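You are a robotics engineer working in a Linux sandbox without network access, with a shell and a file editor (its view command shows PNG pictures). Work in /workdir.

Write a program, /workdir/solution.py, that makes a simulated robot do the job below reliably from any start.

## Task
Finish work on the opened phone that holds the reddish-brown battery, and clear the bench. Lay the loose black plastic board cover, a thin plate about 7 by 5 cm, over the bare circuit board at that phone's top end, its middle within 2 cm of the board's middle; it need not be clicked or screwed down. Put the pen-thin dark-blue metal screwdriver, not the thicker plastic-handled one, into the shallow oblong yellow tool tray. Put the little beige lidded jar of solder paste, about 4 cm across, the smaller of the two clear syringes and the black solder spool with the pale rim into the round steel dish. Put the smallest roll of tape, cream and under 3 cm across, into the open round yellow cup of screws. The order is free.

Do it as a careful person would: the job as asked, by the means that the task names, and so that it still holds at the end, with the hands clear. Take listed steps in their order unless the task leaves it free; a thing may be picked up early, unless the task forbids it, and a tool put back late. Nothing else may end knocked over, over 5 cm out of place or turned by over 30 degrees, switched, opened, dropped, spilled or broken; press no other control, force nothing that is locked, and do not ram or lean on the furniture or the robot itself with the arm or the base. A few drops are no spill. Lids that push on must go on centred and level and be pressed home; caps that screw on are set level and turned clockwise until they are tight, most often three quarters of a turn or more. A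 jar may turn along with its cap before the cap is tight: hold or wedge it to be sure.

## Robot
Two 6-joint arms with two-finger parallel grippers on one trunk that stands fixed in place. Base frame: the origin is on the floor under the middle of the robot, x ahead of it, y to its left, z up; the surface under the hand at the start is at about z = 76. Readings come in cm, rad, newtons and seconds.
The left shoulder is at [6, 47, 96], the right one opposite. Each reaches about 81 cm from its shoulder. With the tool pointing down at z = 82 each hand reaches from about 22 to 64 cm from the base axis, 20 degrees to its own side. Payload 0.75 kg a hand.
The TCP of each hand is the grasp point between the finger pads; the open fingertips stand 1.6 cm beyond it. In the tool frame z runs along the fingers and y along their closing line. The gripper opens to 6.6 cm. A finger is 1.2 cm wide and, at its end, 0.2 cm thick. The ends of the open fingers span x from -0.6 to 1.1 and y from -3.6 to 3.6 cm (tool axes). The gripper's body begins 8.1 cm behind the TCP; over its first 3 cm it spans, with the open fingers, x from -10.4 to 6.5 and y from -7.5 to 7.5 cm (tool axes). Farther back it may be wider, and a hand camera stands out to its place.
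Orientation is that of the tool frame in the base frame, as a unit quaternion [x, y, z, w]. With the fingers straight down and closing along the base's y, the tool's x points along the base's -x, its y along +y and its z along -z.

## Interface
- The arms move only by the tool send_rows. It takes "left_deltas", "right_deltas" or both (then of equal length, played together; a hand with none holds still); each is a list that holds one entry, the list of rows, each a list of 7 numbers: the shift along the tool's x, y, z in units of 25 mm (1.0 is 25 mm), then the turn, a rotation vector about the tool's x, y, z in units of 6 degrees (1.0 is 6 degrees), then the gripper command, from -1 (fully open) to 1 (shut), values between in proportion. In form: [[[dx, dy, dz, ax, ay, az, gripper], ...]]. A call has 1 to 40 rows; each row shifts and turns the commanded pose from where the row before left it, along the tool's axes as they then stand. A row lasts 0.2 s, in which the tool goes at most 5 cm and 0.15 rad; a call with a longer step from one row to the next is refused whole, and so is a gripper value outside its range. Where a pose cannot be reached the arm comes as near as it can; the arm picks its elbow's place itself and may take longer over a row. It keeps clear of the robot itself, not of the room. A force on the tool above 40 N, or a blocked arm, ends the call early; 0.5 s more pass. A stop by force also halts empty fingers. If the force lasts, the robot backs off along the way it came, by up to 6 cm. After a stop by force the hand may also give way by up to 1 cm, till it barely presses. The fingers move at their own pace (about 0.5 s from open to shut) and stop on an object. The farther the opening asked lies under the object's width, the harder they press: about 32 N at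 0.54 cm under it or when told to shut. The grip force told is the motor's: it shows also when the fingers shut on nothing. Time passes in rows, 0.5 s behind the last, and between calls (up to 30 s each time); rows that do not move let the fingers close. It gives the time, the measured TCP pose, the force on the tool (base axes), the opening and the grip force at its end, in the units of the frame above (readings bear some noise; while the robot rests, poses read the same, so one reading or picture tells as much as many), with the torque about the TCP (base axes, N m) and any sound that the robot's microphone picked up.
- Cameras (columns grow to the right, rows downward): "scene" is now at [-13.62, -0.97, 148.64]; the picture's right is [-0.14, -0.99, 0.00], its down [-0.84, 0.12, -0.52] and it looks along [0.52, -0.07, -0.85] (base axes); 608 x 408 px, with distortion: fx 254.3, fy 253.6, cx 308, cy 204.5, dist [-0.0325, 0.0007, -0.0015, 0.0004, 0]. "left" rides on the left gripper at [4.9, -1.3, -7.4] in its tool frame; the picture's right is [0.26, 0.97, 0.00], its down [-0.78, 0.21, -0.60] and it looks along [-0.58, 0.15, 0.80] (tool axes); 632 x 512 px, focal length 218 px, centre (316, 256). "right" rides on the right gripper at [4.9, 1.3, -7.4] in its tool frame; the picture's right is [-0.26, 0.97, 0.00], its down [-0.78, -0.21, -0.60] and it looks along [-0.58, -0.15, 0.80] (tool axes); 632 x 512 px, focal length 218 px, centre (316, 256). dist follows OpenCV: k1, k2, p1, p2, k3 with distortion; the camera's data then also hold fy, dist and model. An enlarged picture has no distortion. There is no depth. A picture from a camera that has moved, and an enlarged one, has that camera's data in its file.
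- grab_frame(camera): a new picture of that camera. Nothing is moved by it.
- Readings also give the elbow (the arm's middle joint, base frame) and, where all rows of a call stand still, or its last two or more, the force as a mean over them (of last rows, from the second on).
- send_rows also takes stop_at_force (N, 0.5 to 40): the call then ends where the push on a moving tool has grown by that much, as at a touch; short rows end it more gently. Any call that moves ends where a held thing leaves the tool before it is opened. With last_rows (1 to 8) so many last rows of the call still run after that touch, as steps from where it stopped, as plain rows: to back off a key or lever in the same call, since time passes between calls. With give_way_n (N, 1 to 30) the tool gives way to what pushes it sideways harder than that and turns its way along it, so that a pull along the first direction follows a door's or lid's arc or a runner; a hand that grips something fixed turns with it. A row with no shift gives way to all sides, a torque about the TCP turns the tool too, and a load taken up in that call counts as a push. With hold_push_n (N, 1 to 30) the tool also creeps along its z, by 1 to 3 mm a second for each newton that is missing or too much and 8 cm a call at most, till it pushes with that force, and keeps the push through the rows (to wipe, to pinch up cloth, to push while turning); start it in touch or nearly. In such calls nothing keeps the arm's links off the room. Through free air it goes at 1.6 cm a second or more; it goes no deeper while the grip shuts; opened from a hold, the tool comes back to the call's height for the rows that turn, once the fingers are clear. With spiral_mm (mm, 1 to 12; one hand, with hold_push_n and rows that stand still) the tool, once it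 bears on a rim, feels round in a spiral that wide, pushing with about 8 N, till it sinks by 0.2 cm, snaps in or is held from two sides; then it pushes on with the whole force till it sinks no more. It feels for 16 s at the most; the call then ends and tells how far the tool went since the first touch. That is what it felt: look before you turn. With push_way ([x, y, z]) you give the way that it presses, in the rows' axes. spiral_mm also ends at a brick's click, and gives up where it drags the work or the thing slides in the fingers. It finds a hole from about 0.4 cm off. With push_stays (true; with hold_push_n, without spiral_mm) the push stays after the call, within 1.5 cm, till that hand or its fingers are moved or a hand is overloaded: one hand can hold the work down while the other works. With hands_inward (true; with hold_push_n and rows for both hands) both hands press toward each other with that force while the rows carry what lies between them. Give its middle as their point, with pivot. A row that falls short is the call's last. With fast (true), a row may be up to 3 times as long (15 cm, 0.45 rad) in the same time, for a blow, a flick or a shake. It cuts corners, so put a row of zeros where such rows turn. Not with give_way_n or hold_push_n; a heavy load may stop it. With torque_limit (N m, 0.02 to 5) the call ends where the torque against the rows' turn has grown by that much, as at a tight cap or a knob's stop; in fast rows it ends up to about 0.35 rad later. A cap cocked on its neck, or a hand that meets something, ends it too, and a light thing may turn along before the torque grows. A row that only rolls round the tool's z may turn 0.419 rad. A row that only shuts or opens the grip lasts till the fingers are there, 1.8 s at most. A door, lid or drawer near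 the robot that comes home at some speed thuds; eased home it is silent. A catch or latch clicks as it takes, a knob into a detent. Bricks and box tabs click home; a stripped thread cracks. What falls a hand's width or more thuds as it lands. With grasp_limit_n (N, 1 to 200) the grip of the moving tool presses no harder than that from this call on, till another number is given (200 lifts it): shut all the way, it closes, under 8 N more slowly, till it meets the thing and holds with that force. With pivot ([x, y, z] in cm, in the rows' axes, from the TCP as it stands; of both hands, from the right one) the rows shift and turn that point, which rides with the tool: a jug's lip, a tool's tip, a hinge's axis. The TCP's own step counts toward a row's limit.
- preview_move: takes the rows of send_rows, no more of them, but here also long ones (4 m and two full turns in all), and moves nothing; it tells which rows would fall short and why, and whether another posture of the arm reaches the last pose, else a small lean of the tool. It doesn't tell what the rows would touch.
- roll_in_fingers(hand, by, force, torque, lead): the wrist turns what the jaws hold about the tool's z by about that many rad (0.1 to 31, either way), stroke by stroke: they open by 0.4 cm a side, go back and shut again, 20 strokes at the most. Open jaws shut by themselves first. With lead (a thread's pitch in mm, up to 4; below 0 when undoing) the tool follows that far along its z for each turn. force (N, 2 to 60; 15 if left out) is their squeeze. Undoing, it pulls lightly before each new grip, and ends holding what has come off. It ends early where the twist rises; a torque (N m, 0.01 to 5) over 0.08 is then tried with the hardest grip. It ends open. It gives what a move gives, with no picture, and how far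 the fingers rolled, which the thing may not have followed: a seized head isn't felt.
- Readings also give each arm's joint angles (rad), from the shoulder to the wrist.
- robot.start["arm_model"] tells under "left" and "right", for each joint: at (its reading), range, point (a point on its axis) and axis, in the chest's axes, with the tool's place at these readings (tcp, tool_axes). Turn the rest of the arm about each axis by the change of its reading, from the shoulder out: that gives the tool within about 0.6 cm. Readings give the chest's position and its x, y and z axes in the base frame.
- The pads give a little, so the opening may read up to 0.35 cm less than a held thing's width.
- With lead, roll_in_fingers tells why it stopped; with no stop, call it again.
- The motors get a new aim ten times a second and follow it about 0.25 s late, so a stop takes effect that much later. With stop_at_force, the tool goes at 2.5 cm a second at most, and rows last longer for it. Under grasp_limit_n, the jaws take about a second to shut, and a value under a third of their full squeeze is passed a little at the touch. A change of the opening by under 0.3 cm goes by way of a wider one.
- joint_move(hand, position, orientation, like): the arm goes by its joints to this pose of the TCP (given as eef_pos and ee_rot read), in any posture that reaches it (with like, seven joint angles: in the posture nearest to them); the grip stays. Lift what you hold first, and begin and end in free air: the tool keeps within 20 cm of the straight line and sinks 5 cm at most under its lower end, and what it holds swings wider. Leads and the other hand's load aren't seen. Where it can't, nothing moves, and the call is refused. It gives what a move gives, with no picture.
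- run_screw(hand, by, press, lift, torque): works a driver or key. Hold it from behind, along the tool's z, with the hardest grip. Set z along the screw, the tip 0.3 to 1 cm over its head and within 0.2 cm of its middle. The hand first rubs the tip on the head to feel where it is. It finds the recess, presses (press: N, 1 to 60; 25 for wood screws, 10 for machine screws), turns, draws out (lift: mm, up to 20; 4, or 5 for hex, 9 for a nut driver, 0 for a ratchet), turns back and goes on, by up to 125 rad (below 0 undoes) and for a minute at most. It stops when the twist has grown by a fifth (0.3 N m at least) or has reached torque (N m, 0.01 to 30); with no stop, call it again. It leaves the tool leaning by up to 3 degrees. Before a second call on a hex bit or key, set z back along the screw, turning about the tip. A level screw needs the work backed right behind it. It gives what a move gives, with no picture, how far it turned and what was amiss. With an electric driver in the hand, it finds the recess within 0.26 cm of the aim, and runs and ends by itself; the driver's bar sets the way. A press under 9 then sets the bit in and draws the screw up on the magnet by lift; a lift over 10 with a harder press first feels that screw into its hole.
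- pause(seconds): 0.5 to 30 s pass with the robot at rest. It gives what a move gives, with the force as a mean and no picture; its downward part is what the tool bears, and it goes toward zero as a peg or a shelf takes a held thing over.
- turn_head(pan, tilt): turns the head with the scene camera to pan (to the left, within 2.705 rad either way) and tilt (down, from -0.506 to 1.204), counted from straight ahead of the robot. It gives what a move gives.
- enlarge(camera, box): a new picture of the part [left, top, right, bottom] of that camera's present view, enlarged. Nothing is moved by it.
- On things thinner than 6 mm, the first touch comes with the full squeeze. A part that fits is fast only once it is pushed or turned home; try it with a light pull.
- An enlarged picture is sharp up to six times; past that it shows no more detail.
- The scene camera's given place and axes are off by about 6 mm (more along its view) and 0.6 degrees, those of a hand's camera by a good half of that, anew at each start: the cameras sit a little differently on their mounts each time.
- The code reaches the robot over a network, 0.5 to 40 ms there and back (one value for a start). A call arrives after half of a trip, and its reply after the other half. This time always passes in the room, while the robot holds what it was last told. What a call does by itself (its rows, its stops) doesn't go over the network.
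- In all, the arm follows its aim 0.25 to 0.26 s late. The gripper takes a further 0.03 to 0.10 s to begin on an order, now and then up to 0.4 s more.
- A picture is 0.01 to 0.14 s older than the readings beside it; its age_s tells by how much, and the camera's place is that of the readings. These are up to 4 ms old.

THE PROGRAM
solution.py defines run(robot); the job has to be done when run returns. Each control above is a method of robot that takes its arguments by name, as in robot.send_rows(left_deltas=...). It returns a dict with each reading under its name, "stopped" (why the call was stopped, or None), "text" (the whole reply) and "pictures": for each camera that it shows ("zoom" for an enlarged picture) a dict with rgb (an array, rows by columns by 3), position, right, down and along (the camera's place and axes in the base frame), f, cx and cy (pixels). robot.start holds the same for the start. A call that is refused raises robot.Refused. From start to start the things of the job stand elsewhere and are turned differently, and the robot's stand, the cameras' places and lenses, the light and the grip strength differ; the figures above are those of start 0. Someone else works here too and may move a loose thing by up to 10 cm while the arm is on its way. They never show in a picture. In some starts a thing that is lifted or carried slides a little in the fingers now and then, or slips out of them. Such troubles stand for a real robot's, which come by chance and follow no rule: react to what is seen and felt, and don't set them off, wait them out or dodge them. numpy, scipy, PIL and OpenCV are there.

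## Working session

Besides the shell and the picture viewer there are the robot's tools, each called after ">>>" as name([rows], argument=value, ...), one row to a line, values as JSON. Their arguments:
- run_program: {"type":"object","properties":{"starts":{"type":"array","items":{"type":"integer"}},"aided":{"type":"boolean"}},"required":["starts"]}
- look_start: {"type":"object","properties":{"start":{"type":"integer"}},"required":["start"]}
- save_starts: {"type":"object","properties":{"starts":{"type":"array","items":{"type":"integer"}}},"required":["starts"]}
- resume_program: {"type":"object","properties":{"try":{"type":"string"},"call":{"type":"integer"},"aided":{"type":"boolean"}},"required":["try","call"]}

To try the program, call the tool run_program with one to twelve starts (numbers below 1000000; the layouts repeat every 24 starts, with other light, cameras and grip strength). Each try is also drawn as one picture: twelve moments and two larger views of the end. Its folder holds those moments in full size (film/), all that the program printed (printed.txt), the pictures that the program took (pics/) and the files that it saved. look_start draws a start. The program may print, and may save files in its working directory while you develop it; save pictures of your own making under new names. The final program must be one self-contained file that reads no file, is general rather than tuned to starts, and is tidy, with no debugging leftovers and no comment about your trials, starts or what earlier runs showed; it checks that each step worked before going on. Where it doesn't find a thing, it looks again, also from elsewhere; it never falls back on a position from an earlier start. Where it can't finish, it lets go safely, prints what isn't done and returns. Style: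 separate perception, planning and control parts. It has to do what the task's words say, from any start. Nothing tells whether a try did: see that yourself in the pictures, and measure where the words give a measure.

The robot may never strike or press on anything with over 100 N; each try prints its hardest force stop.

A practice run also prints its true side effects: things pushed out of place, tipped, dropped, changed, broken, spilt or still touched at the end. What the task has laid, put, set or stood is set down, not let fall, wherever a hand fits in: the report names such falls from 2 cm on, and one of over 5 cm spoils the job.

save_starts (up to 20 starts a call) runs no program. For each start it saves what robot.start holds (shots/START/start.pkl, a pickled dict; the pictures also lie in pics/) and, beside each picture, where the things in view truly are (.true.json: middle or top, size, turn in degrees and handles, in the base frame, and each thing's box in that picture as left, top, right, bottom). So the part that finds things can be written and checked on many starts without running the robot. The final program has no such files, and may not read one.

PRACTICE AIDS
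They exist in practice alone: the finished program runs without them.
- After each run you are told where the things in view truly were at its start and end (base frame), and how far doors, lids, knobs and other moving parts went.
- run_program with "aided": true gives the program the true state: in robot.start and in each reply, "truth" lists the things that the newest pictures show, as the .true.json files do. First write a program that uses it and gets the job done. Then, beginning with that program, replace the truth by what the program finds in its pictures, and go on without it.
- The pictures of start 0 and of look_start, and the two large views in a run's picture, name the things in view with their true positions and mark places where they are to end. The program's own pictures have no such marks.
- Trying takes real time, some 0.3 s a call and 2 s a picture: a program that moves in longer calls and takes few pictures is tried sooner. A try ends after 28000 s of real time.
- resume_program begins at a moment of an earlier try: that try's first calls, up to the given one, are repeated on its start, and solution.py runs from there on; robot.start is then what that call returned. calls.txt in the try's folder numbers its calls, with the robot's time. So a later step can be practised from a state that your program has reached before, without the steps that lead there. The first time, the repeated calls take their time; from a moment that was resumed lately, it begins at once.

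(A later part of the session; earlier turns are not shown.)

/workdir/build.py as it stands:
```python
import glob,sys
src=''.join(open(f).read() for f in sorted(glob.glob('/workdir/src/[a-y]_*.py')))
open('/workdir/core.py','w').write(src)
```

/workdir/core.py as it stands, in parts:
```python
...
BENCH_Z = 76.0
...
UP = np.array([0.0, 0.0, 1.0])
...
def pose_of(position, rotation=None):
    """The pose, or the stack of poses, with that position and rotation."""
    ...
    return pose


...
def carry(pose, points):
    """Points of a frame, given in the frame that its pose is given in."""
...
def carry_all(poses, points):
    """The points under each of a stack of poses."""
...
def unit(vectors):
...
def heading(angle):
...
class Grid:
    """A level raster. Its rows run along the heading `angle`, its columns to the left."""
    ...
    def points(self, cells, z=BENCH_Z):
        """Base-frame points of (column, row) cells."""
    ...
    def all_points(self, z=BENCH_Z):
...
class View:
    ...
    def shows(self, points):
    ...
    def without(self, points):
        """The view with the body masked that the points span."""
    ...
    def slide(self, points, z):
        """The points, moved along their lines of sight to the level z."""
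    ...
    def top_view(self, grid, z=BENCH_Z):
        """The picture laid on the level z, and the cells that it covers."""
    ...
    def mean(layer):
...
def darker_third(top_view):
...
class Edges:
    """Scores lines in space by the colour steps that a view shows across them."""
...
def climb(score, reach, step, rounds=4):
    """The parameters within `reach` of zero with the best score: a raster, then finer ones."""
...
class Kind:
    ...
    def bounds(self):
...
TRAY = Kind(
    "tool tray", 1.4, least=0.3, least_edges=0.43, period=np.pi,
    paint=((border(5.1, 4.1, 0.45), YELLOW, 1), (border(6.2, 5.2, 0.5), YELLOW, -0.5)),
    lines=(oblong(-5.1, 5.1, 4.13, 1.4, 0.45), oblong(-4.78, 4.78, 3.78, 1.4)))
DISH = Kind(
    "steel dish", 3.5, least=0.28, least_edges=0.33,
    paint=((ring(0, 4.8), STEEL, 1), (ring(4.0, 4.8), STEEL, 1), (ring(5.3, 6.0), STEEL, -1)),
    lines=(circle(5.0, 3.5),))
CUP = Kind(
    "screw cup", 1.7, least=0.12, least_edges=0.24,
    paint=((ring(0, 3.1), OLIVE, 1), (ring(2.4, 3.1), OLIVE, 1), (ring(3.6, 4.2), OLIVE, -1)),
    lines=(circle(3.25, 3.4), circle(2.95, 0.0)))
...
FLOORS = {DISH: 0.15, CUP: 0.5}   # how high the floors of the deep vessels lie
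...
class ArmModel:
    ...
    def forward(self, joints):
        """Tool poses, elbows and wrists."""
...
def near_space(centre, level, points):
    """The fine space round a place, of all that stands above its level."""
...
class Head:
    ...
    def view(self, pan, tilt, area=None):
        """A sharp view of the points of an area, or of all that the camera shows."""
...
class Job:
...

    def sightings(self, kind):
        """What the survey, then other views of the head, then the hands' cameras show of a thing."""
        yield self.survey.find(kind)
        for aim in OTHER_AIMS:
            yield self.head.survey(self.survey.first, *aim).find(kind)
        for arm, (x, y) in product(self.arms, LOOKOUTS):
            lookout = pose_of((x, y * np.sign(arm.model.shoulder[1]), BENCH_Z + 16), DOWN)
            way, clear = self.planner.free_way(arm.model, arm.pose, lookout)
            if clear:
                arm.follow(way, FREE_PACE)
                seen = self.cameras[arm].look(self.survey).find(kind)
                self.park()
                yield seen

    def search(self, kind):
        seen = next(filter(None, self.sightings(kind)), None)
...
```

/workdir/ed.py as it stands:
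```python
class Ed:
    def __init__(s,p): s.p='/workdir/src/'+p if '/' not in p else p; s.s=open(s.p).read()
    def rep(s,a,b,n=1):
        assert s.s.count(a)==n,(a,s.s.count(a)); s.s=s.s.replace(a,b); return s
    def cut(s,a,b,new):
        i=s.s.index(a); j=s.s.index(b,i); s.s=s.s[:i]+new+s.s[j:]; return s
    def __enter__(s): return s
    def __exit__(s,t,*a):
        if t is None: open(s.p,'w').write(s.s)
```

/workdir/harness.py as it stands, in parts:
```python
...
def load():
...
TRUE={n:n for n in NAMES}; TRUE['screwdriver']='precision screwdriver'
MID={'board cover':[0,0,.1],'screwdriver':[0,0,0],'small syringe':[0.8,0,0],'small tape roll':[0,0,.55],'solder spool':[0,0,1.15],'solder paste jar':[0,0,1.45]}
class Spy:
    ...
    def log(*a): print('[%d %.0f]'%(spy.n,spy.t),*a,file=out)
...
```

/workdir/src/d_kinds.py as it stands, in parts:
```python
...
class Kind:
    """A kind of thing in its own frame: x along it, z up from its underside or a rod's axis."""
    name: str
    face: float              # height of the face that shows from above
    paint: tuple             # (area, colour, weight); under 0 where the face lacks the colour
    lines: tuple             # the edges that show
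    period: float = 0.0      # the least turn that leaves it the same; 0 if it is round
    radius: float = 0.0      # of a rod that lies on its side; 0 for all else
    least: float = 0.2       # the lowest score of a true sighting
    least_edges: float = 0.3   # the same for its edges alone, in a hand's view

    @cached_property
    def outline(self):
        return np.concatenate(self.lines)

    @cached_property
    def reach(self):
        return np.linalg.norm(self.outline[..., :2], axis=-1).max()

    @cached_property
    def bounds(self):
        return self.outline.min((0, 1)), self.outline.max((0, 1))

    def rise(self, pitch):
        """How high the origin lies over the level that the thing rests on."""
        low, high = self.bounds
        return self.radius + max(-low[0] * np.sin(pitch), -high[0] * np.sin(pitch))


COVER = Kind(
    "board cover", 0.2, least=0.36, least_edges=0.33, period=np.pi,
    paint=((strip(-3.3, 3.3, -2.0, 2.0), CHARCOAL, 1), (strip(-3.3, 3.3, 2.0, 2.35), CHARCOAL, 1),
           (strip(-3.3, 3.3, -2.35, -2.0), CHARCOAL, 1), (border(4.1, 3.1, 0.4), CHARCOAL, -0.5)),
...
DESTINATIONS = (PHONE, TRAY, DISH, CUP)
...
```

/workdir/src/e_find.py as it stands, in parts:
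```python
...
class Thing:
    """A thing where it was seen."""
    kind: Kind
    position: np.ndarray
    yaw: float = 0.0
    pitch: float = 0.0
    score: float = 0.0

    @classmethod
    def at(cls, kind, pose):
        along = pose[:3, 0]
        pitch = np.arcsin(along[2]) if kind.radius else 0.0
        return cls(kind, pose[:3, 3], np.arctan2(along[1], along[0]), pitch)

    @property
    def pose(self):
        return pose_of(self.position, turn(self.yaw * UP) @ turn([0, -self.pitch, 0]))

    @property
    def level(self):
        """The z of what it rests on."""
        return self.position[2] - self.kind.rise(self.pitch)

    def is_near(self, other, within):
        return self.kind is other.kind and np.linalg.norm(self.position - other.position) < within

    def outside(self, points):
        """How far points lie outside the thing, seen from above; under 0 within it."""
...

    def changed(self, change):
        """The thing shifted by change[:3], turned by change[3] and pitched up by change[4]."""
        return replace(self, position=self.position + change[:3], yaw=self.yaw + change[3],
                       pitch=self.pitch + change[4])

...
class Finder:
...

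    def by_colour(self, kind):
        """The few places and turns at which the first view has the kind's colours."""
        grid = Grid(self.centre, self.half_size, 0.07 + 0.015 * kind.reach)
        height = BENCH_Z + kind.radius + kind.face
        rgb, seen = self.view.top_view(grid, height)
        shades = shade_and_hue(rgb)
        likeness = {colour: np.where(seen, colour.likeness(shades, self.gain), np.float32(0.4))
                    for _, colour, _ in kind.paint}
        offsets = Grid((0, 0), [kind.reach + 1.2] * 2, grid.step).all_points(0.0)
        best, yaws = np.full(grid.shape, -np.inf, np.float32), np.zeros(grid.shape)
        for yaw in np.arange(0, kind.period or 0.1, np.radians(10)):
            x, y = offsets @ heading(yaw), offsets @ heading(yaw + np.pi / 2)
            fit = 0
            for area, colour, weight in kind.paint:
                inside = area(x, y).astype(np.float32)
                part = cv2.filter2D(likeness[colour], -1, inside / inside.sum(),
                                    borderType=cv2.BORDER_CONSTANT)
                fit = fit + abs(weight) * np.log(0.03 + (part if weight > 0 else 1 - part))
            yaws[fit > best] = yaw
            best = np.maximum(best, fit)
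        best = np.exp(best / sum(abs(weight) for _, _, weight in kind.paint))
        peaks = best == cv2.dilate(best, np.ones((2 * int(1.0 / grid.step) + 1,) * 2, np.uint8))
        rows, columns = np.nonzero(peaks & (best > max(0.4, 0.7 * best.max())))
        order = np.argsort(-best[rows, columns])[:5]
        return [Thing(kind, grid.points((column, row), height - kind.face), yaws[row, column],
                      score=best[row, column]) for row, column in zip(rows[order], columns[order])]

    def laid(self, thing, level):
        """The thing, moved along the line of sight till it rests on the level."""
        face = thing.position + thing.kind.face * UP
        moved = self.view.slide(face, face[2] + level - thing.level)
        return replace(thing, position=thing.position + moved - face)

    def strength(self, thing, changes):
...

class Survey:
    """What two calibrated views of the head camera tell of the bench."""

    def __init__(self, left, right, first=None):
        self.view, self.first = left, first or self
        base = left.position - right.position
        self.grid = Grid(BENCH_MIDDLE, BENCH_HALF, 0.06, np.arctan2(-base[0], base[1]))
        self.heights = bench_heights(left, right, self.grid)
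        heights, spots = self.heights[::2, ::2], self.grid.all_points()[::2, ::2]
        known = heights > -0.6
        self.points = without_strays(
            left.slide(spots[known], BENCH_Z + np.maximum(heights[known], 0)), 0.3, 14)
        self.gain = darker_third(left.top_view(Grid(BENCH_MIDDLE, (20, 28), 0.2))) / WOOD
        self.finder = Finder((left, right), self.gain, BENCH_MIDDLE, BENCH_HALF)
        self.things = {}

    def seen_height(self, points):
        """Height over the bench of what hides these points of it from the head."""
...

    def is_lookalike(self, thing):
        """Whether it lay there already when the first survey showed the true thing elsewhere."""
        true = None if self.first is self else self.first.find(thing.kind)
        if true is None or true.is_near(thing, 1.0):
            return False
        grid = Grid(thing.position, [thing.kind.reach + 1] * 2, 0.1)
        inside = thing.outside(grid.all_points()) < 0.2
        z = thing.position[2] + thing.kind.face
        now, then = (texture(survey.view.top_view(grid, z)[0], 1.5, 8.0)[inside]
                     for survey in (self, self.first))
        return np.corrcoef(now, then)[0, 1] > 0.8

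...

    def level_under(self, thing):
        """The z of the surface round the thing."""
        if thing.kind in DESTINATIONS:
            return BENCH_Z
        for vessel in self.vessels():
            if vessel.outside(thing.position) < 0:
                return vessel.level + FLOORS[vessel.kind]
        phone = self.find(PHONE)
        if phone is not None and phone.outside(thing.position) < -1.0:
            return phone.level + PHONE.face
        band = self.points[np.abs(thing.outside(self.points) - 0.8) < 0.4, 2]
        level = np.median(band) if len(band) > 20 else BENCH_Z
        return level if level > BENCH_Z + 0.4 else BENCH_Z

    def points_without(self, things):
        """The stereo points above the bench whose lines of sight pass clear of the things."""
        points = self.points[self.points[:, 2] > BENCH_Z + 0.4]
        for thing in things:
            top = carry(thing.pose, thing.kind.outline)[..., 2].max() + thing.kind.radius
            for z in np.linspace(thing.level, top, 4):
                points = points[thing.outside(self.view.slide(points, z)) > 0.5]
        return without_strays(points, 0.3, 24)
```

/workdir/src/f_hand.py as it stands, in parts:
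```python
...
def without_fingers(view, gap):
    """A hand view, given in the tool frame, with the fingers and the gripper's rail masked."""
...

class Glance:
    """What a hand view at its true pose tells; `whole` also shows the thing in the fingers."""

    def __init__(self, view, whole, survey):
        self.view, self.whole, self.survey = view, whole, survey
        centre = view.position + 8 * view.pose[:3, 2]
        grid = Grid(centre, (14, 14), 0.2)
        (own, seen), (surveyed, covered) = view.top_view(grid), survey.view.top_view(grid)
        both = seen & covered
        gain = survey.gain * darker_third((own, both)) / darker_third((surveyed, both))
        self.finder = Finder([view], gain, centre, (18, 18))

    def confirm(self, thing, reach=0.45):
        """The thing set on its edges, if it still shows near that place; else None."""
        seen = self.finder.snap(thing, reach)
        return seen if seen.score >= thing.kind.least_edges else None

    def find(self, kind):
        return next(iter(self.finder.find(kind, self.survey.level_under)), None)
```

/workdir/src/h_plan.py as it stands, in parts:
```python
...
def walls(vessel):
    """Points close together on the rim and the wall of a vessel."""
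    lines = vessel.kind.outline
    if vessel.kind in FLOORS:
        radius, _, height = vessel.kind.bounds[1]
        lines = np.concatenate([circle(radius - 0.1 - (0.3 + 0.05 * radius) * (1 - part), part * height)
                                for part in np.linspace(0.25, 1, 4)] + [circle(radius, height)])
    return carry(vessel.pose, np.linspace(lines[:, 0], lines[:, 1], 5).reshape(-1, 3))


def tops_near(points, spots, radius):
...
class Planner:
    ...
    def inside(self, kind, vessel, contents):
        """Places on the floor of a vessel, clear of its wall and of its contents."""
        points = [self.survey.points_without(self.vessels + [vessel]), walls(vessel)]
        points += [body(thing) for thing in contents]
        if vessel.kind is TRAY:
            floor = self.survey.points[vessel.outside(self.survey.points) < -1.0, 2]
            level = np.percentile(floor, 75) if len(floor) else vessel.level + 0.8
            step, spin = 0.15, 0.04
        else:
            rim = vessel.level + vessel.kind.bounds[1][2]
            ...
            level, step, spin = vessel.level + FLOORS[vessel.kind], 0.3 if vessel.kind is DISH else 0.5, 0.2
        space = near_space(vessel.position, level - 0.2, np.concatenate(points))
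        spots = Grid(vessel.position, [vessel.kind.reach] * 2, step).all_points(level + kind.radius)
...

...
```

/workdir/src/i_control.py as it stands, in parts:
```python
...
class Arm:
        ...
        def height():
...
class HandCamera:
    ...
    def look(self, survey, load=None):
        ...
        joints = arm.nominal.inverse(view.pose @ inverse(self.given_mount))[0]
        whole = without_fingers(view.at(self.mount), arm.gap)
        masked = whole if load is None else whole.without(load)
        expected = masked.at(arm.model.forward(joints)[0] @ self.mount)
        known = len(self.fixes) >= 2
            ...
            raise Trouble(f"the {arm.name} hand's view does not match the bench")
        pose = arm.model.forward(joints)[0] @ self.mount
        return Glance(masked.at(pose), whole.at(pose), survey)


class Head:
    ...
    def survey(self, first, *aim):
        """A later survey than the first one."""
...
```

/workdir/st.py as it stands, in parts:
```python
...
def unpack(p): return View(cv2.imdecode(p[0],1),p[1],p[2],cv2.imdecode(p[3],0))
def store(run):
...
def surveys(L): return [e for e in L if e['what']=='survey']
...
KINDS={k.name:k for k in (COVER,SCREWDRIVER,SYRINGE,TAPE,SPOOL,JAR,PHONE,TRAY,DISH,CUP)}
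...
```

View /workdir/v/a.png

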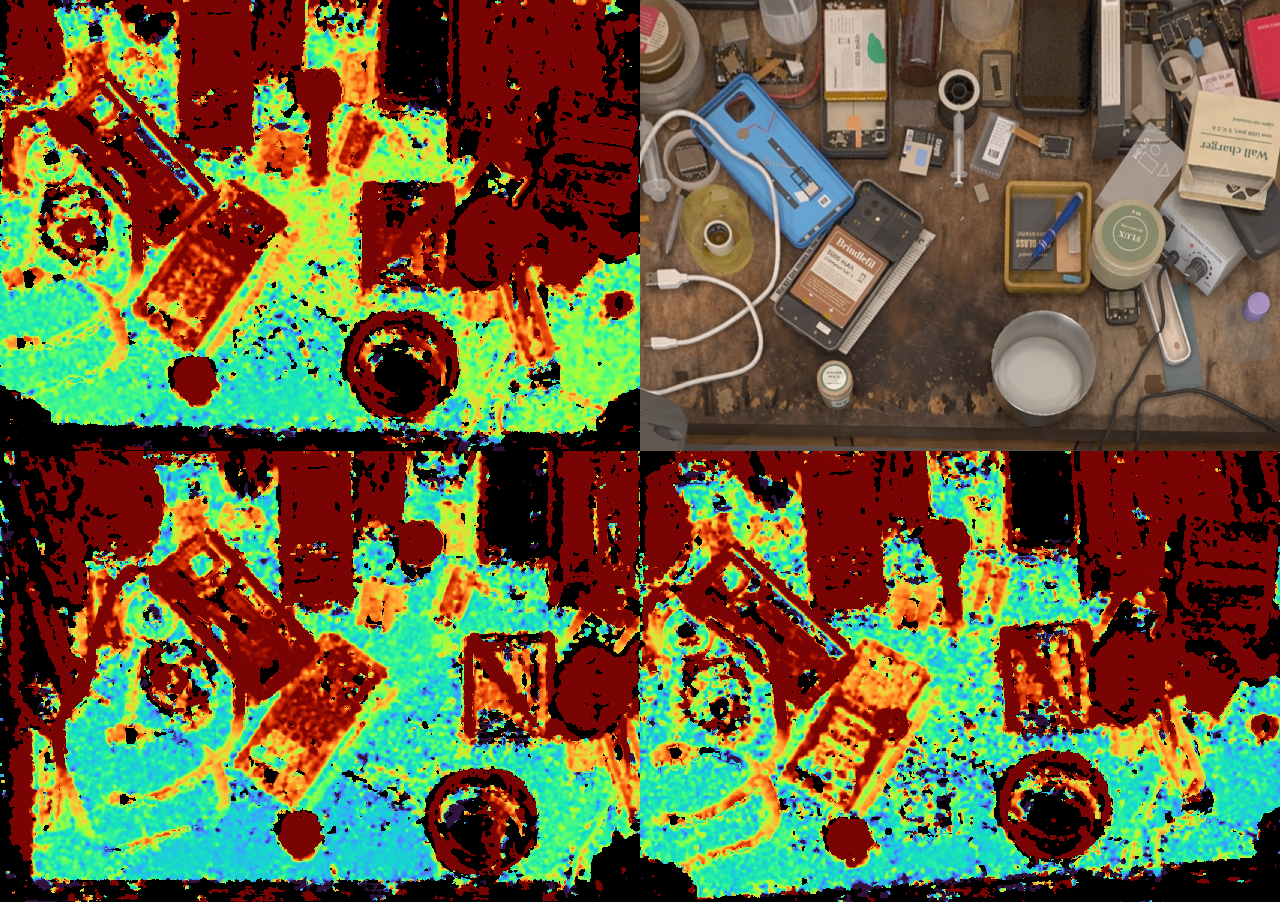

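```bash
cd /workdir; cp -r src src_old2; cat > /tmp/e.py <<'E'
from ed import Ed
with Ed('d_kinds.py') as e:
    e.cut('''    def rise(self, pitch):''','''

COVER = Kind(''','''    @cached_property
    def underside(self):
        """The points on which it may rest; those of a rod lie on its axis."""
        return self.outline[:, 0] * [1, not self.radius, 0]
''')
with Ed('e_find.py') as e:
    e.rep('''    pitch: float = 0.0
''','''    pitch: float = 0.0
    roll: float = 0.0
''')
    e.cut('''    @property
    def pose(self):''','''    def is_near''','''    @cached_property
    def pose(self):
        angles = self.yaw, -self.pitch, self.roll
        return pose_of(self.position, Rotation.from_euler("ZYX", angles).as_matrix())

    @property
    def middle(self):
        """The middle of the face that shows from above."""
        return carry(self.pose, self.kind.face * UP)

    @property
    def level(self):
        """The z of its lowest point."""
        return carry(self.pose, self.kind.underside)[:, 2].min() - self.kind.radius

''')
    e.cut('''    def changed(self, change):''','''    def by_colour(''','''    def poses(self, changes):
        """Its pose after each change: a shift of its face, and more yaw, pitch and roll."""
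        angles = (changes[:, 3:] + [self.yaw, self.pitch, self.roll]) * [1, -1, 1]
        rotations = Rotation.from_euler("ZYX", angles).as_matrix()
        return pose_of(self.middle + changes[:, :3] - self.kind.face * rotations[..., 2], rotations)

    def changed(self, change):
        return Thing(self.kind, self.poses(change[None])[0, :3, 3],
                     *(change[3:] + [self.yaw, self.pitch, self.roll]))

    def outlines(self, changes, eye):
        """Its edges, as they show from the eye, after each of the changes."""
        poses = self.poses(changes)
        if self.kind.radius:   # a rod shows its flanks from whichever side it is seen
            poses[:, :3, 1] = unit(np.cross(eye - poses[:, :3, 3], poses[:, :3, 0]))
        return carry_all(poses, self.kind.outline.reshape(-1, 3)).reshape(len(poses), -1, 2, 3)

    def laid(self, level, eye):
        """The thing, moved along the eye's line of sight till it rests on the level."""
        sight = self.middle - eye
        return replace(self, position=self.position + sight * (level - self.level) / sight[2])

    def fitted(self, views, eye, shift=(0, 0), slide=0.0, tilt=0.0):
        """The thing, set on its edges in the views, which are given by their Edges.

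        It may shift along and across itself, slide up or down the eye's line of sight, and tilt,
        each by up to the given amount.
        """
        kind, sight = self.kind, (self.middle - eye) / (self.middle - eye)[2]
        along, across = heading(self.yaw), heading(self.yaw + np.pi / 2)
        freedoms = np.eye(6)
        freedoms[:3, :3] = along, across, sight
        freedoms[4, 3] = sight @ across   # so that pitching doesn't turn it in the eye's view
        twist = min(0.1, max(shift) / 3) * bool(kind.period)
        angle = 0.25 / kind.reach

        def score(trials):
            changes = trials @ freedoms
            tilts = np.hypot(self.pitch + changes[:, 4], self.roll + changes[:, 5])
            return np.mean([edges.strength(self.outlines(changes, edges.view.position)).mean(-1)
                            for edges in views], 0) - 0.1 * tilts

        best, _ = climb(score, [*shift, slide, twist, tilt, tilt * (not kind.radius)],
                        [0.14, 0.14, 0.2, angle, 1.3 * angle, 1.3 * angle])
        return self.changed(best @ freedoms)

    def support(self, views):
        """How well (0 to 1) the views show each part of its outline that isn't masked."""
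        strengths, shown = 0, True
        for edges in views:
            pieces = self.outlines(np.zeros((1, 6)), edges.view.position)
            strengths = strengths + edges.strength(pieces)[0] / len(views)
            shown = shown & edges.view.shows(pieces[0].mean(1))
        if shown.mean() < 0.25:
            return 0.0
        parts = [part.mean() for part in np.array_split(strengths[shown], 10)]
        return np.exp(np.mean(np.log(np.add(parts, 0.02))))


class Finder:
    """Finds things in views of one moment: by colour in the first view, then by edges."""

    def __init__(self, views, gain, centre, half_size):
        self.views, self.view, self.gain = views, views[0].view, gain
        self.centre, self.half_size = centre, half_size

    def find(self, kind, floor_under):
        """The sightings of that kind of thing, the best one first."""
        sightings = []
        for rough in self.by_colour(kind):
            thing = self.set_on_edges(rough, floor_under)
            sightings.append(replace(thing, score=thing.support(self.views) * rough.score))
        self.info = sightings
        return sorted(sightings, key=lambda thing: -thing.score)

    def set_on_edges(self, thing, floor_under):
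        """The thing at the place, tilt and height that its edges call for."""
        first, eye, kind = self.views[:1], self.view.position, thing.kind
        thing = thing.fitted(first, eye, [0.3 + 0.12 * min(kind.reach, 5.0)] * 2)
        if kind in DESTINATIONS:
            return thing
        tilted = thing.fitted(first, eye, (0.75, 0.15) if kind.radius else (0.3, 0.3),
                              tilt=0.3 if kind is COVER else 0.6)
        if tilted.support(first) > 1.05 * thing.support(first):
            thing = tilted
        thing = thing.laid(BENCH_Z + 1.5, eye).fitted(self.views[1:], eye, slide=2.0)
        return thing

''')
    e.cut('''    def laid(self, thing, level):''','''class Survey:''','''
''')
    e.rep('''Finder((left, right), self.gain''','''Finder([Edges(left), Edges(right)], self.gain''')
E
python3 /tmp/e.py; python3 build.py; cat > mkset.py <<'E'
"""index of stored surveys with truth"""
from st import *
from harness import TRUE
import re
out=[]
for d in sorted(glob.glob('runs/0[12][0-9]_start*')):
    run=d[5:]
    if int(run[:3])<19: continue
    try: L,s=store(run)
    except Exception: continue
    slips=[(int(m[1]),m[2]) for m in re.finditer(r'\[(\d+) .*FORCED SLIP (\D+) \d',open(d+'/log.txt').read())]
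    S=surveys(L)
    for k,e in enumerate(S):
        prev=S[k-1]['n'] if k else 0
        fell=[nm for n,nm in slips if prev<=n<e['n']]
        T=dict(e.get('truth',{}))
        for x in L:
            if x['what']=='look' and prev<x['n']<e['n']: last=x
        if fell:
            for nm in fell:
                if TRUE[nm] not in T and TRUE[nm] in last['truth']: T[TRUE[nm]]=last['truth'][TRUE[nm]]
        out.append(dict(run=run,index=e['index'],fell=fell,truth={n:T[TRUE[n]] for n in KINDS if TRUE.get(n) in T}))
pickle.dump(out,open('set.pkl','wb')); print(len(out),sum(bool(o['fell']) for o in out))
E
python3 mkset.py; cat > t43.py <<'E'
from st import *
from harness import MID
np.set_printoptions(precision=2,suppress=True,linewidth=200,floatmode='fixed')
S=pickle.load(open('set.pkl','rb')); cur=None
for o in S:
    if not (o['fell'] if sys.argv[1]=='fell' else o['index']==1): continue
    if cur!=o['run']: L,s=store(o['run']); cur=o['run']
    sv=Survey(*[unpack(v) for v in surveys(L)[o['index']-1]['views']]); eye=sv.view.position
    for name in o['fell'] or MID:
        if name not in o['truth']: continue
        k=KINDS[name]; T=o['truth'][name]; t0=time.time(); X=sv.finder.find(k,None); dt=time.time()-t0
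        c=np.array(T['centre']); errs=[np.linalg.norm((sv.view.slide(carry(x.pose,MID[name]),c[2])-c)[:2]) for x in X]
        if not X: print(o['run'][-2:],o['index'],name,'NO CAND'); continue
        i=int(np.argmin(errs)); x=X[i]
        pts=carry(x.pose,k.outline[:,0]*[.85,.6 if k.radius else .85,1]); hs=sv.seen_height(sv.view.slide(pts,BENCH_Z))+BENCH_Z-pts[:,2]
        print(name[-8:],o['run'][-2:],o['index'],'rank',i,'lat %.2f dz %.2f dzS %.2f level %.2f'%(errs[i],carry(x.pose,MID[name])[2]-c[2],carry(x.pose,MID[name])[2]-c[2]+np.nanmedian(hs),x.level-76),'tilt %.0f %.0f true %s'%(np.degrees(x.pitch),np.degrees(x.roll),T.get('tilt')),np.array([y.score for y in X]),'%.1fs'%dt)
E
python3 t43.py fell | sort
```

```text
70 30
 syringe 56 8 rank 0 lat 0.22 dz 0.02 dzS 0.15 level -0.20 tilt 6 0 true 45 [0.46 0.35 0.32 0.32 0.23] 5.9s
 syringe 57 10 rank 0 lat 0.05 dz 0.34 dzS 0.39 level 0.03 tilt 6 0 true 3 [0.53 0.31 0.28 0.27 0.22] 7.0s
 syringe 58 7 rank 0 lat 0.25 dz 0.17 dzS 0.03 level 0.08 tilt 0 0 true 0 [0.58 0.32 0.29 0.16 0.12] 7.4s
 syringe 59 7 rank 0 lat 10.46 dz -1.85 dzS -1.88 level -0.30 tilt 1 0 true 29 [0.37 0.36 0.31 0.16 0.11] 7.7s
 syringe 60 7 rank 0 lat 0.13 dz 0.40 dzS 0.28 level 0.30 tilt 0 0 true 0 [0.52 0.33 0.27 0.23 0.11] 8.5s
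 syringe 62 9 rank 0 lat 0.18 dz 0.15 dzS 0.36 level 0.05 tilt 0 0 true 0 [0.46 0.34 0.26 0.23 0.11] 9.6s
 syringe 75 8 rank 0 lat 0.31 dz 0.10 dzS 0.02 level 0.00 tilt 0 0 true 0 [0.50 0.44 0.40 0.32 0.16] 10.3s
ape roll 56 4 rank 0 lat 0.10 dz 0.07 dzS -0.20 level 0.92 tilt 0 0 true 0 [0.63 0.25 0.24 0.20 0.16] 0.4s
ape roll 57 4 rank 0 lat 0.17 dz -0.03 dzS -0.08 level 0.83 tilt 0 0 true 0 [0.75 0.23 0.23 0.20 0.17] 0.7s
ape roll 58 3 rank 0 lat 0.09 dz -0.02 dzS -0.06 level 0.65 tilt 7 4 true 5 [0.75 0.36 0.25 0.23 0.17] 0.7s
ape roll 59 3 rank 0 lat 0.13 dz 0.10 dzS -0.21 level 0.95 tilt 0 0 true 0 [0.64 0.38 0.34 0.28 0.15] 0.7s
ape roll 60 3 rank 0 lat 0.19 dz -0.08 dzS -0.28 level 0.78 tilt 0 0 true 0 [0.69 0.27 0.24 0.23 0.19] 0.9s
ape roll 61 3 rank 0 lat 0.08 dz -0.14 dzS -0.19 level 0.55 tilt 7 2 true 6 [0.75 0.36 0.31 0.22 0.16] 0.8s
ape roll 62 3 rank 0 lat 0.11 dz 0.07 dzS -0.22 level 0.10 tilt 16 12 true 24 [0.64 0.38 0.31 0.22 0.17] 0.8s
ape roll 75 4 rank 0 lat 0.08 dz -0.08 dzS -0.23 level 0.70 tilt 18 0 true 13 [0.73 0.38 0.25 0.22 0.19] 0.8s
aste jar 60 9 rank 0 lat 0.10 dz 0.20 dzS 0.15 level 0.15 tilt 0 0 true 0 [0.67] 0.5s
ewdriver 56 2 rank 0 lat 0.36 dz 0.03 dzS -0.17 level 0.03 tilt 0 0 true 1 [0.60 0.42 0.39 0.37 0.36] 4.9s
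ewdriver 57 2 rank 0 lat 0.22 dz 0.38 dzS 0.22 level 0.38 tilt 0 0 true 90 [0.55 0.46 0.35 0.35 0.34] 6.5s
ewdriver 58 2 rank 0 lat 0.23 dz -0.40 dzS 0.07 level 0.50 tilt 0 0 true 2 [0.52 0.41 0.39 0.36 0.33] 6.0s
ewdriver 59 2 rank 0 lat 0.24 dz -0.22 dzS 0.13 level 0.58 tilt 0 0 true 178 [0.47 0.41 0.38 0.33 0.33] 6.2s
ewdriver 60 2 rank 0 lat 0.13 dz -0.30 dzS 0.07 level 0.50 tilt 0 0 true 178 [0.50 0.37] 5.5s
ewdriver 61 2 rank 0 lat 0.29 dz -0.20 dzS 0.02 level 0.60 tilt 0 0 true 90 [0.51 0.39] 5.7s
ewdriver 62 2 rank 0 lat 0.34 dz -0.17 dzS 0.05 level 1.03 tilt 0 0 true 3 [0.54 0.45 0.39 0.38 0.35] 7.6s
ewdriver 75 2 rank 0 lat 0.24 dz -0.15 dzS -0.16 level 0.75 tilt 0 0 true 178 [0.49 0.36 0.36] 6.4s
rd cover 56 6 rank 0 lat 0.14 dz 0.12 dzS -0.08 level 0.12 tilt 0 0 true 0 [0.54] 1.7s
rd cover 58 5 rank 0 lat 0.12 dz -0.07 dzS -0.18 level -0.08 tilt 5 -5 true 6 [0.57] 2.3s
rd cover 59 5 rank 0 lat 0.11 dz 0.12 dzS -0.00 level 0.12 tilt 0 0 true 0 [0.57 0.16] 3.6s
rd cover 60 5 rank 0 lat 0.27 dz 0.07 dzS -0.16 level 0.97 tilt 0 0 true 1 [0.47 0.17 0.15] 4.8s
rd cover 61 5 rank 0 lat 0.25 dz -0.24 dzS -0.22 level 0.55 tilt 1 -2 true 1 [0.44 0.17] 3.6s
rd cover 62 5 rank 0 lat 0.22 dz 0.10 dzS -0.21 level 0.17 tilt 8 -4 true 11 [0.51 0.12] 4.3s
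```

```bash
cd /workdir; cat > /tmp/e.py <<'E'
from ed import Ed
with Ed('e_find.py') as e:
    e.rep('''        angle = 0.25 / kind.reach

''','''        angle = 0.25 / kind.reach
        lean = max(1.3 * angle, 0.08)

''')
    e.rep('[0.14, 0.14, 0.2, angle, 1.3 * angle, 1.3 * angle]','[0.14, 0.14, 0.2, angle, lean, lean]')
    e.cut('''class Finder:''','''    def by_colour(''','''class Finder:
    """Finds things by colour and edges in the first of its views; the others tell the height."""

    def __init__(self, views, gain, centre, half_size):
        self.views, self.view, self.gain = views, views[0].view, gain
        self.centre, self.half_size = centre, half_size

    def find(self, kind, floor_under, judges):
        """The sightings of that kind of thing, scored by the judging views; the best one first."""
        first, eye = self.views[:1], self.view.position
        reach = 0.3 + 0.12 * min(kind.reach, 5.0)
        level = [(rough.fitted(first, eye, (reach, reach)), rough.score)
                 for rough in self.by_colour(kind)]
        level.sort(key=lambda pair: -pair[0].support(first) * pair[1])
        sightings = []
        for thing, likeness in level[:3]:
            if kind not in DESTINATIONS:
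                thing = self.rested(self.tilted(thing), floor_under)
            sightings.append(replace(thing, score=thing.support(judges) * likeness))
        self.info = sightings
        return sorted(sightings, key=lambda thing: -thing.score)

    def tilted(self, thing):
        """The thing, tilted if its edges clearly call for that."""
        first, kind = self.views[:1], thing.kind
        tilted = thing.fitted(first, self.view.position, (0.7, 0.14) if kind.radius else (0.3, 0.3),
                              tilt=0.32 if kind is COVER else 0.56)
        return tilted if tilted.support(first) > 1.05 * thing.support(first) else thing

    def rested(self, thing, floor_under):
        """The thing on the floor under it, unless it clearly lies higher; then rather too low."""
        eye = self.view.position
        thing = thing.laid(BENCH_Z + 1.5, eye).fitted(self.views[1:], eye, slide=2.0)
        floor = floor_under(thing.position)
        thing = thing.laid(floor if thing.level < floor + 0.5 else thing.level - 0.15, eye)
        return thing.fitted(self.views[:1], eye, (0.14, 0.14))

''')
    e.cut('''    def find(self, kind):
        """The best sighting''','''    def is_lookalike''','''    def sightings(self, kind):
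        """All that looks somewhat like that kind of thing, the best one first."""
        if kind not in self.candidates:
            sightings = self.finder.find(kind, self.floor_under, self.finder.views)
            self.candidates[kind] = list(filterfalse(self.is_lookalike, sightings))
        return self.candidates[kind]

    def find(self, kind):
        """The thing where it was surely seen, or None."""
        if kind not in self.things:
            sure = (thing for thing in self.sightings(kind) if thing.score >= kind.least)
            self.things[kind] = next(sure, None)
        return self.things[kind]

''')
    e.rep('self.things = {}','self.candidates, self.things = {}, {}')
    e.cut('''    def level_under(self, thing):''','''    def points_without''','''    def floor_of(self, vessel):
        """The z of a vessel's floor, or of what covers it."""
        if vessel.kind in FLOORS:
            return vessel.level + FLOORS[vessel.kind]
        heights = self.points[vessel.outside(self.points) < -1.0, 2]
        return np.percentile(np.append(heights, vessel.level), 75)

    def floor_under(self, point):
        for vessel in filter(None, map(self.find, (TRAY, DISH, CUP))):
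            if vessel.outside(point) < -1.0:
                return self.floor_of(vessel)
        return BENCH_Z

''')
with Ed('f_hand.py') as e:
    e.s=e.s[:e.s.index('class Glance:')]+'''class Glance:
    """What a hand view at its true pose tells."""

    def __init__(self, view):
        self.view, self.edges = view, Edges(view)

    def confirm(self, thing):
        """The thing set on its edges, if it still shows near that place; else None."""
        seen = thing.fitted([self.edges], self.view.position, (0.56, 0.56))
        seen = replace(seen, score=seen.support([self.edges]))
        return seen if seen.score >= thing.kind.least_edges else None

    def sightings(self, kind, survey):
        """All that looks somewhat like that kind of thing; the survey's views tell its height."""
        centre = self.view.position + 8 * self.view.pose[:3, 2]
        grid = Grid(centre, (14, 14), 0.2)
        (own, seen), (surveyed, covered) = self.view.top_view(grid), survey.view.top_view(grid)
        both = seen & covered
        gain = survey.gain * darker_third((own, both)) / darker_third((surveyed, both))
        finder = Finder([self.edges, *survey.finder.views], gain, centre, (18, 18))
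        return list(filterfalse(survey.is_lookalike,
                                finder.find(kind, survey.floor_under, [self.edges])))


'''
with Ed('i_control.py') as e:
    e.rep('''        whole = without_fingers(view.at(self.mount), arm.gap)
        masked = whole if load is None else whole.without(load)
''','''        masked = without_fingers(view.at(self.mount), arm.gap)
        if load is not None:
            masked = masked.without(load)
''')
    e.rep('''        pose = arm.model.forward(joints)[0] @ self.mount
        return Glance(masked.at(pose), whole.at(pose), survey)
''','''        return Glance(masked.at(arm.model.forward(joints)[0] @ self.mount))
''')
with Ed('h_plan.py') as e:
    e.cut('''        if vessel.kind is TRAY:
            floor =''','''        space = near_space(vessel.position''','''        if vessel.kind in FLOORS:
            rim = vessel.level + vessel.kind.bounds[1][2]
            around = Grid(vessel.position, (7, 7), 0.12).all_points(rim)
            points.append(around[np.abs(vessel.outside(around) - 0.8) < 0.8])
        level = self.survey.floor_of(vessel)
        step, spin = {TRAY: (0.15, 0.04), DISH: (0.3, 0.2), CUP: (0.5, 0.2)}[vessel.kind]
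''')
E
python3 /tmp/e.py; python3 build.py; cat > t44.py <<'E'
"""head and withdraw-glance sightings of fallen things"""
from st import *
from harness import MID
np.set_printoptions(precision=2,suppress=True,linewidth=200,floatmode='fixed')
S=pickle.load(open('set.pkl','rb')); cur=None
def rep(X,name,T,view):
    if not X: return 'NO CAND'
    c=np.array(T['centre']); errs=[np.linalg.norm((view.slide(carry(x.pose,MID[name]),c[2])-c)[:2]) for x in X]; i=int(np.argmin(errs)); x=X[i]
    return 'r%d lat %.2f dz %5.2f tilt %3.0f %3.0f %-16s'%(i,errs[i],carry(x.pose,MID[name])[2]-c[2],np.degrees(x.pitch),np.degrees(x.roll),np.array([y.score for y in X]))
for o in S:
    if not o['fell'] or not any(n in ' '.join(o['fell']) for n in sys.argv[1].split(',')) or not o['run'].startswith(tuple(sys.argv[2:] or ['0'])): continue
    if cur!=o['run']: L,s=store(o['run']); cur=o['run']; first=Survey(*[unpack(v) for v in surveys(L)[0]['views']])
    e=surveys(L)[o['index']-1]; sv=Survey(*[unpack(v) for v in e['views']],first)
    g=[x for x in L if x['what']=='look' and x['n']<e['n']][-1]; v=unpack(g['view']); v=replace(v,free=cv2.imdecode(g['free'],0))
    for name in o['fell']:
        if name not in o['truth']: continue
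        k=KINDS[name]; T=o['truth'][name]; t0=time.time(); X=sv.sightings(k); dt=time.time()-t0
        print(name[-8:],o['run'][-2:],'%2d'%o['index'],'t%3d'%T.get('tilt',0),rep(X,name,T,sv.view),'%.0fs'%dt,'| hand',rep(Glance(v).sightings(k,sv),name,T,v))
E
python3 t44.py syr,screw,cover,tape,jar | sort
```

```text
 syringe 56  8 t 45 r0 lat 0.23 dz  0.22 tilt   6   0 [0.46]           16s | hand r0 lat 0.21 dz -0.20 tilt   0   0 [0.44]          
 syringe 57 10 t  3 r0 lat 0.05 dz  0.32 tilt   6   0 [0.53]           14s | hand r0 lat 0.05 dz -0.10 tilt   0   0 [0.60 0.17]     
 syringe 58  7 t  0 r0 lat 0.24 dz  0.10 tilt   0   0 [0.58]           16s | hand r0 lat 0.15 dz  0.10 tilt   0   0 [0.38 0.14 0.04]
 syringe 59  7 t 29 NO CAND 11s | hand NO CAND
 syringe 60  7 t  0 r0 lat 0.13 dz  0.10 tilt   0   0 [0.52]           12s | hand r0 lat 0.02 dz  0.10 tilt   0   0 [0.69]          
 syringe 62  9 t  0 r0 lat 0.18 dz  0.10 tilt   0   0 [0.46]           15s | hand r0 lat 0.04 dz  0.10 tilt   0   0 [0.54 0.22]     
 syringe 75  8 t  0 r0 lat 0.31 dz  0.10 tilt   0   0 [0.50 0.43 0.39] 14s | hand r0 lat 0.15 dz  0.10 tilt   0   0 [0.64]          
ape roll 56  4 t  0 r0 lat 0.10 dz -0.08 tilt   0   0 [0.63]           3s | hand r0 lat 0.12 dz -0.05 tilt   0   0 [0.63]          
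ape roll 57  4 t  0 r0 lat 0.17 dz -0.18 tilt   0   0 [0.75]           2s | hand r0 lat 0.16 dz -0.30 tilt   0   0 [0.63]          
ape roll 58  3 t  5 r0 lat 0.09 dz -0.17 tilt   7   4 [0.74]           2s | hand r0 lat 0.18 dz  0.45 tilt   0   0 [0.64]          
ape roll 59  3 t  0 r0 lat 0.13 dz -0.05 tilt   0   0 [0.64]           2s | hand r0 lat 0.21 dz -0.85 tilt   0   0 [0.52]          
ape roll 60  3 t  0 r0 lat 0.19 dz -0.23 tilt   0   0 [0.69]           1s | hand r0 lat 0.11 dz  0.11 tilt  11   2 [0.58]          
ape roll 61  3 t  6 r0 lat 0.08 dz -0.29 tilt   7   2 [0.75]           2s | hand r0 lat 0.03 dz -0.11 tilt  12   0 [0.54]          
ape roll 62  3 t 24 r0 lat 0.11 dz -0.03 tilt  16  12 [0.64]           2s | hand r0 lat 0.11 dz  0.01 tilt  19  11 [0.61]          
ape roll 75  4 t 13 r0 lat 0.08 dz -0.23 tilt  18   0 [0.73]           2s | hand r0 lat 0.23 dz  0.02 tilt   0   0 [0.45]          
aste jar 60  9 t  0 r0 lat 0.10 dz  0.05 tilt   0   0 [0.66]           2s | hand r0 lat 0.09 dz  0.05 tilt   0   0 [0.34 0.02]     
ewdriver 56  2 t  1 r0 lat 0.36 dz  0.00 tilt   0   0 [0.60]           18s | hand NO CAND
ewdriver 57  2 t 90 r0 lat 0.22 dz  0.00 tilt   0   0 [0.54 0.44]      14s | hand r1 lat 0.14 dz  0.00 tilt   0   0 [0.55 0.52 0.49]
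ewdriver 58  2 t  2 r0 lat 0.13 dz  0.43 tilt   0   0 [0.50 0.37]      13s | hand r1 lat 0.27 dz  0.70 tilt   6   0 [0.51 0.49 0.40]
ewdriver 59  2 t178 r0 lat 0.12 dz  0.47 tilt   0   0 [0.44 0.31]      14s | hand r0 lat 0.24 dz  0.47 tilt   0   0 [0.49 0.46 0.38]
ewdriver 60  2 t178 r0 lat 0.05 dz  0.46 tilt   0   0 [0.49 0.37]      9s | hand r0 lat 0.10 dz  0.46 tilt   0   0 [0.51 0.41 0.23]
ewdriver 61  2 t 90 r0 lat 0.27 dz  0.42 tilt   0   0 [0.49 0.38]      10s | hand r1 lat 0.14 dz  0.42 tilt   0   0 [0.50 0.50 0.44]
ewdriver 62  2 t  3 r0 lat 0.22 dz  0.32 tilt   0   0 [0.53 0.44]      12s | hand r0 lat 0.09 dz  0.32 tilt   0   0 [0.50 0.49 0.39]
ewdriver 75  2 t178 r0 lat 0.19 dz  0.20 tilt   0   0 [0.50 0.37]      10s | hand r0 lat 0.12 dz  0.20 tilt   0   0 [0.49 0.48 0.35]
rd cover 56  6 t  0 r0 lat 0.14 dz  0.00 tilt   0   0 [0.54]           8s | hand r0 lat 0.13 dz  0.00 tilt   0   0 [0.52]          
rd cover 58  5 t  6 r0 lat 0.12 dz  0.00 tilt   5  -5 [0.57]           6s | hand r0 lat 0.10 dz  0.27 tilt  10   5 [0.30]          
rd cover 59  5 t  0 r0 lat 0.11 dz  0.00 tilt   0   0 [0.57 0.14]      6s | hand NO CAND
rd cover 60  5 t  1 r0 lat 0.28 dz -0.08 tilt   0   0 [0.46 0.16 0.14] 5s | hand NO CAND
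rd cover 61  5 t  1 r0 lat 0.25 dz -0.39 tilt   1  -2 [0.45 0.17]      7s | hand NO CAND
rd cover 62  5 t 11 r0 lat 0.21 dz -0.07 tilt   8  -4 [0.52 0.15]      8s | hand NO CAND
```

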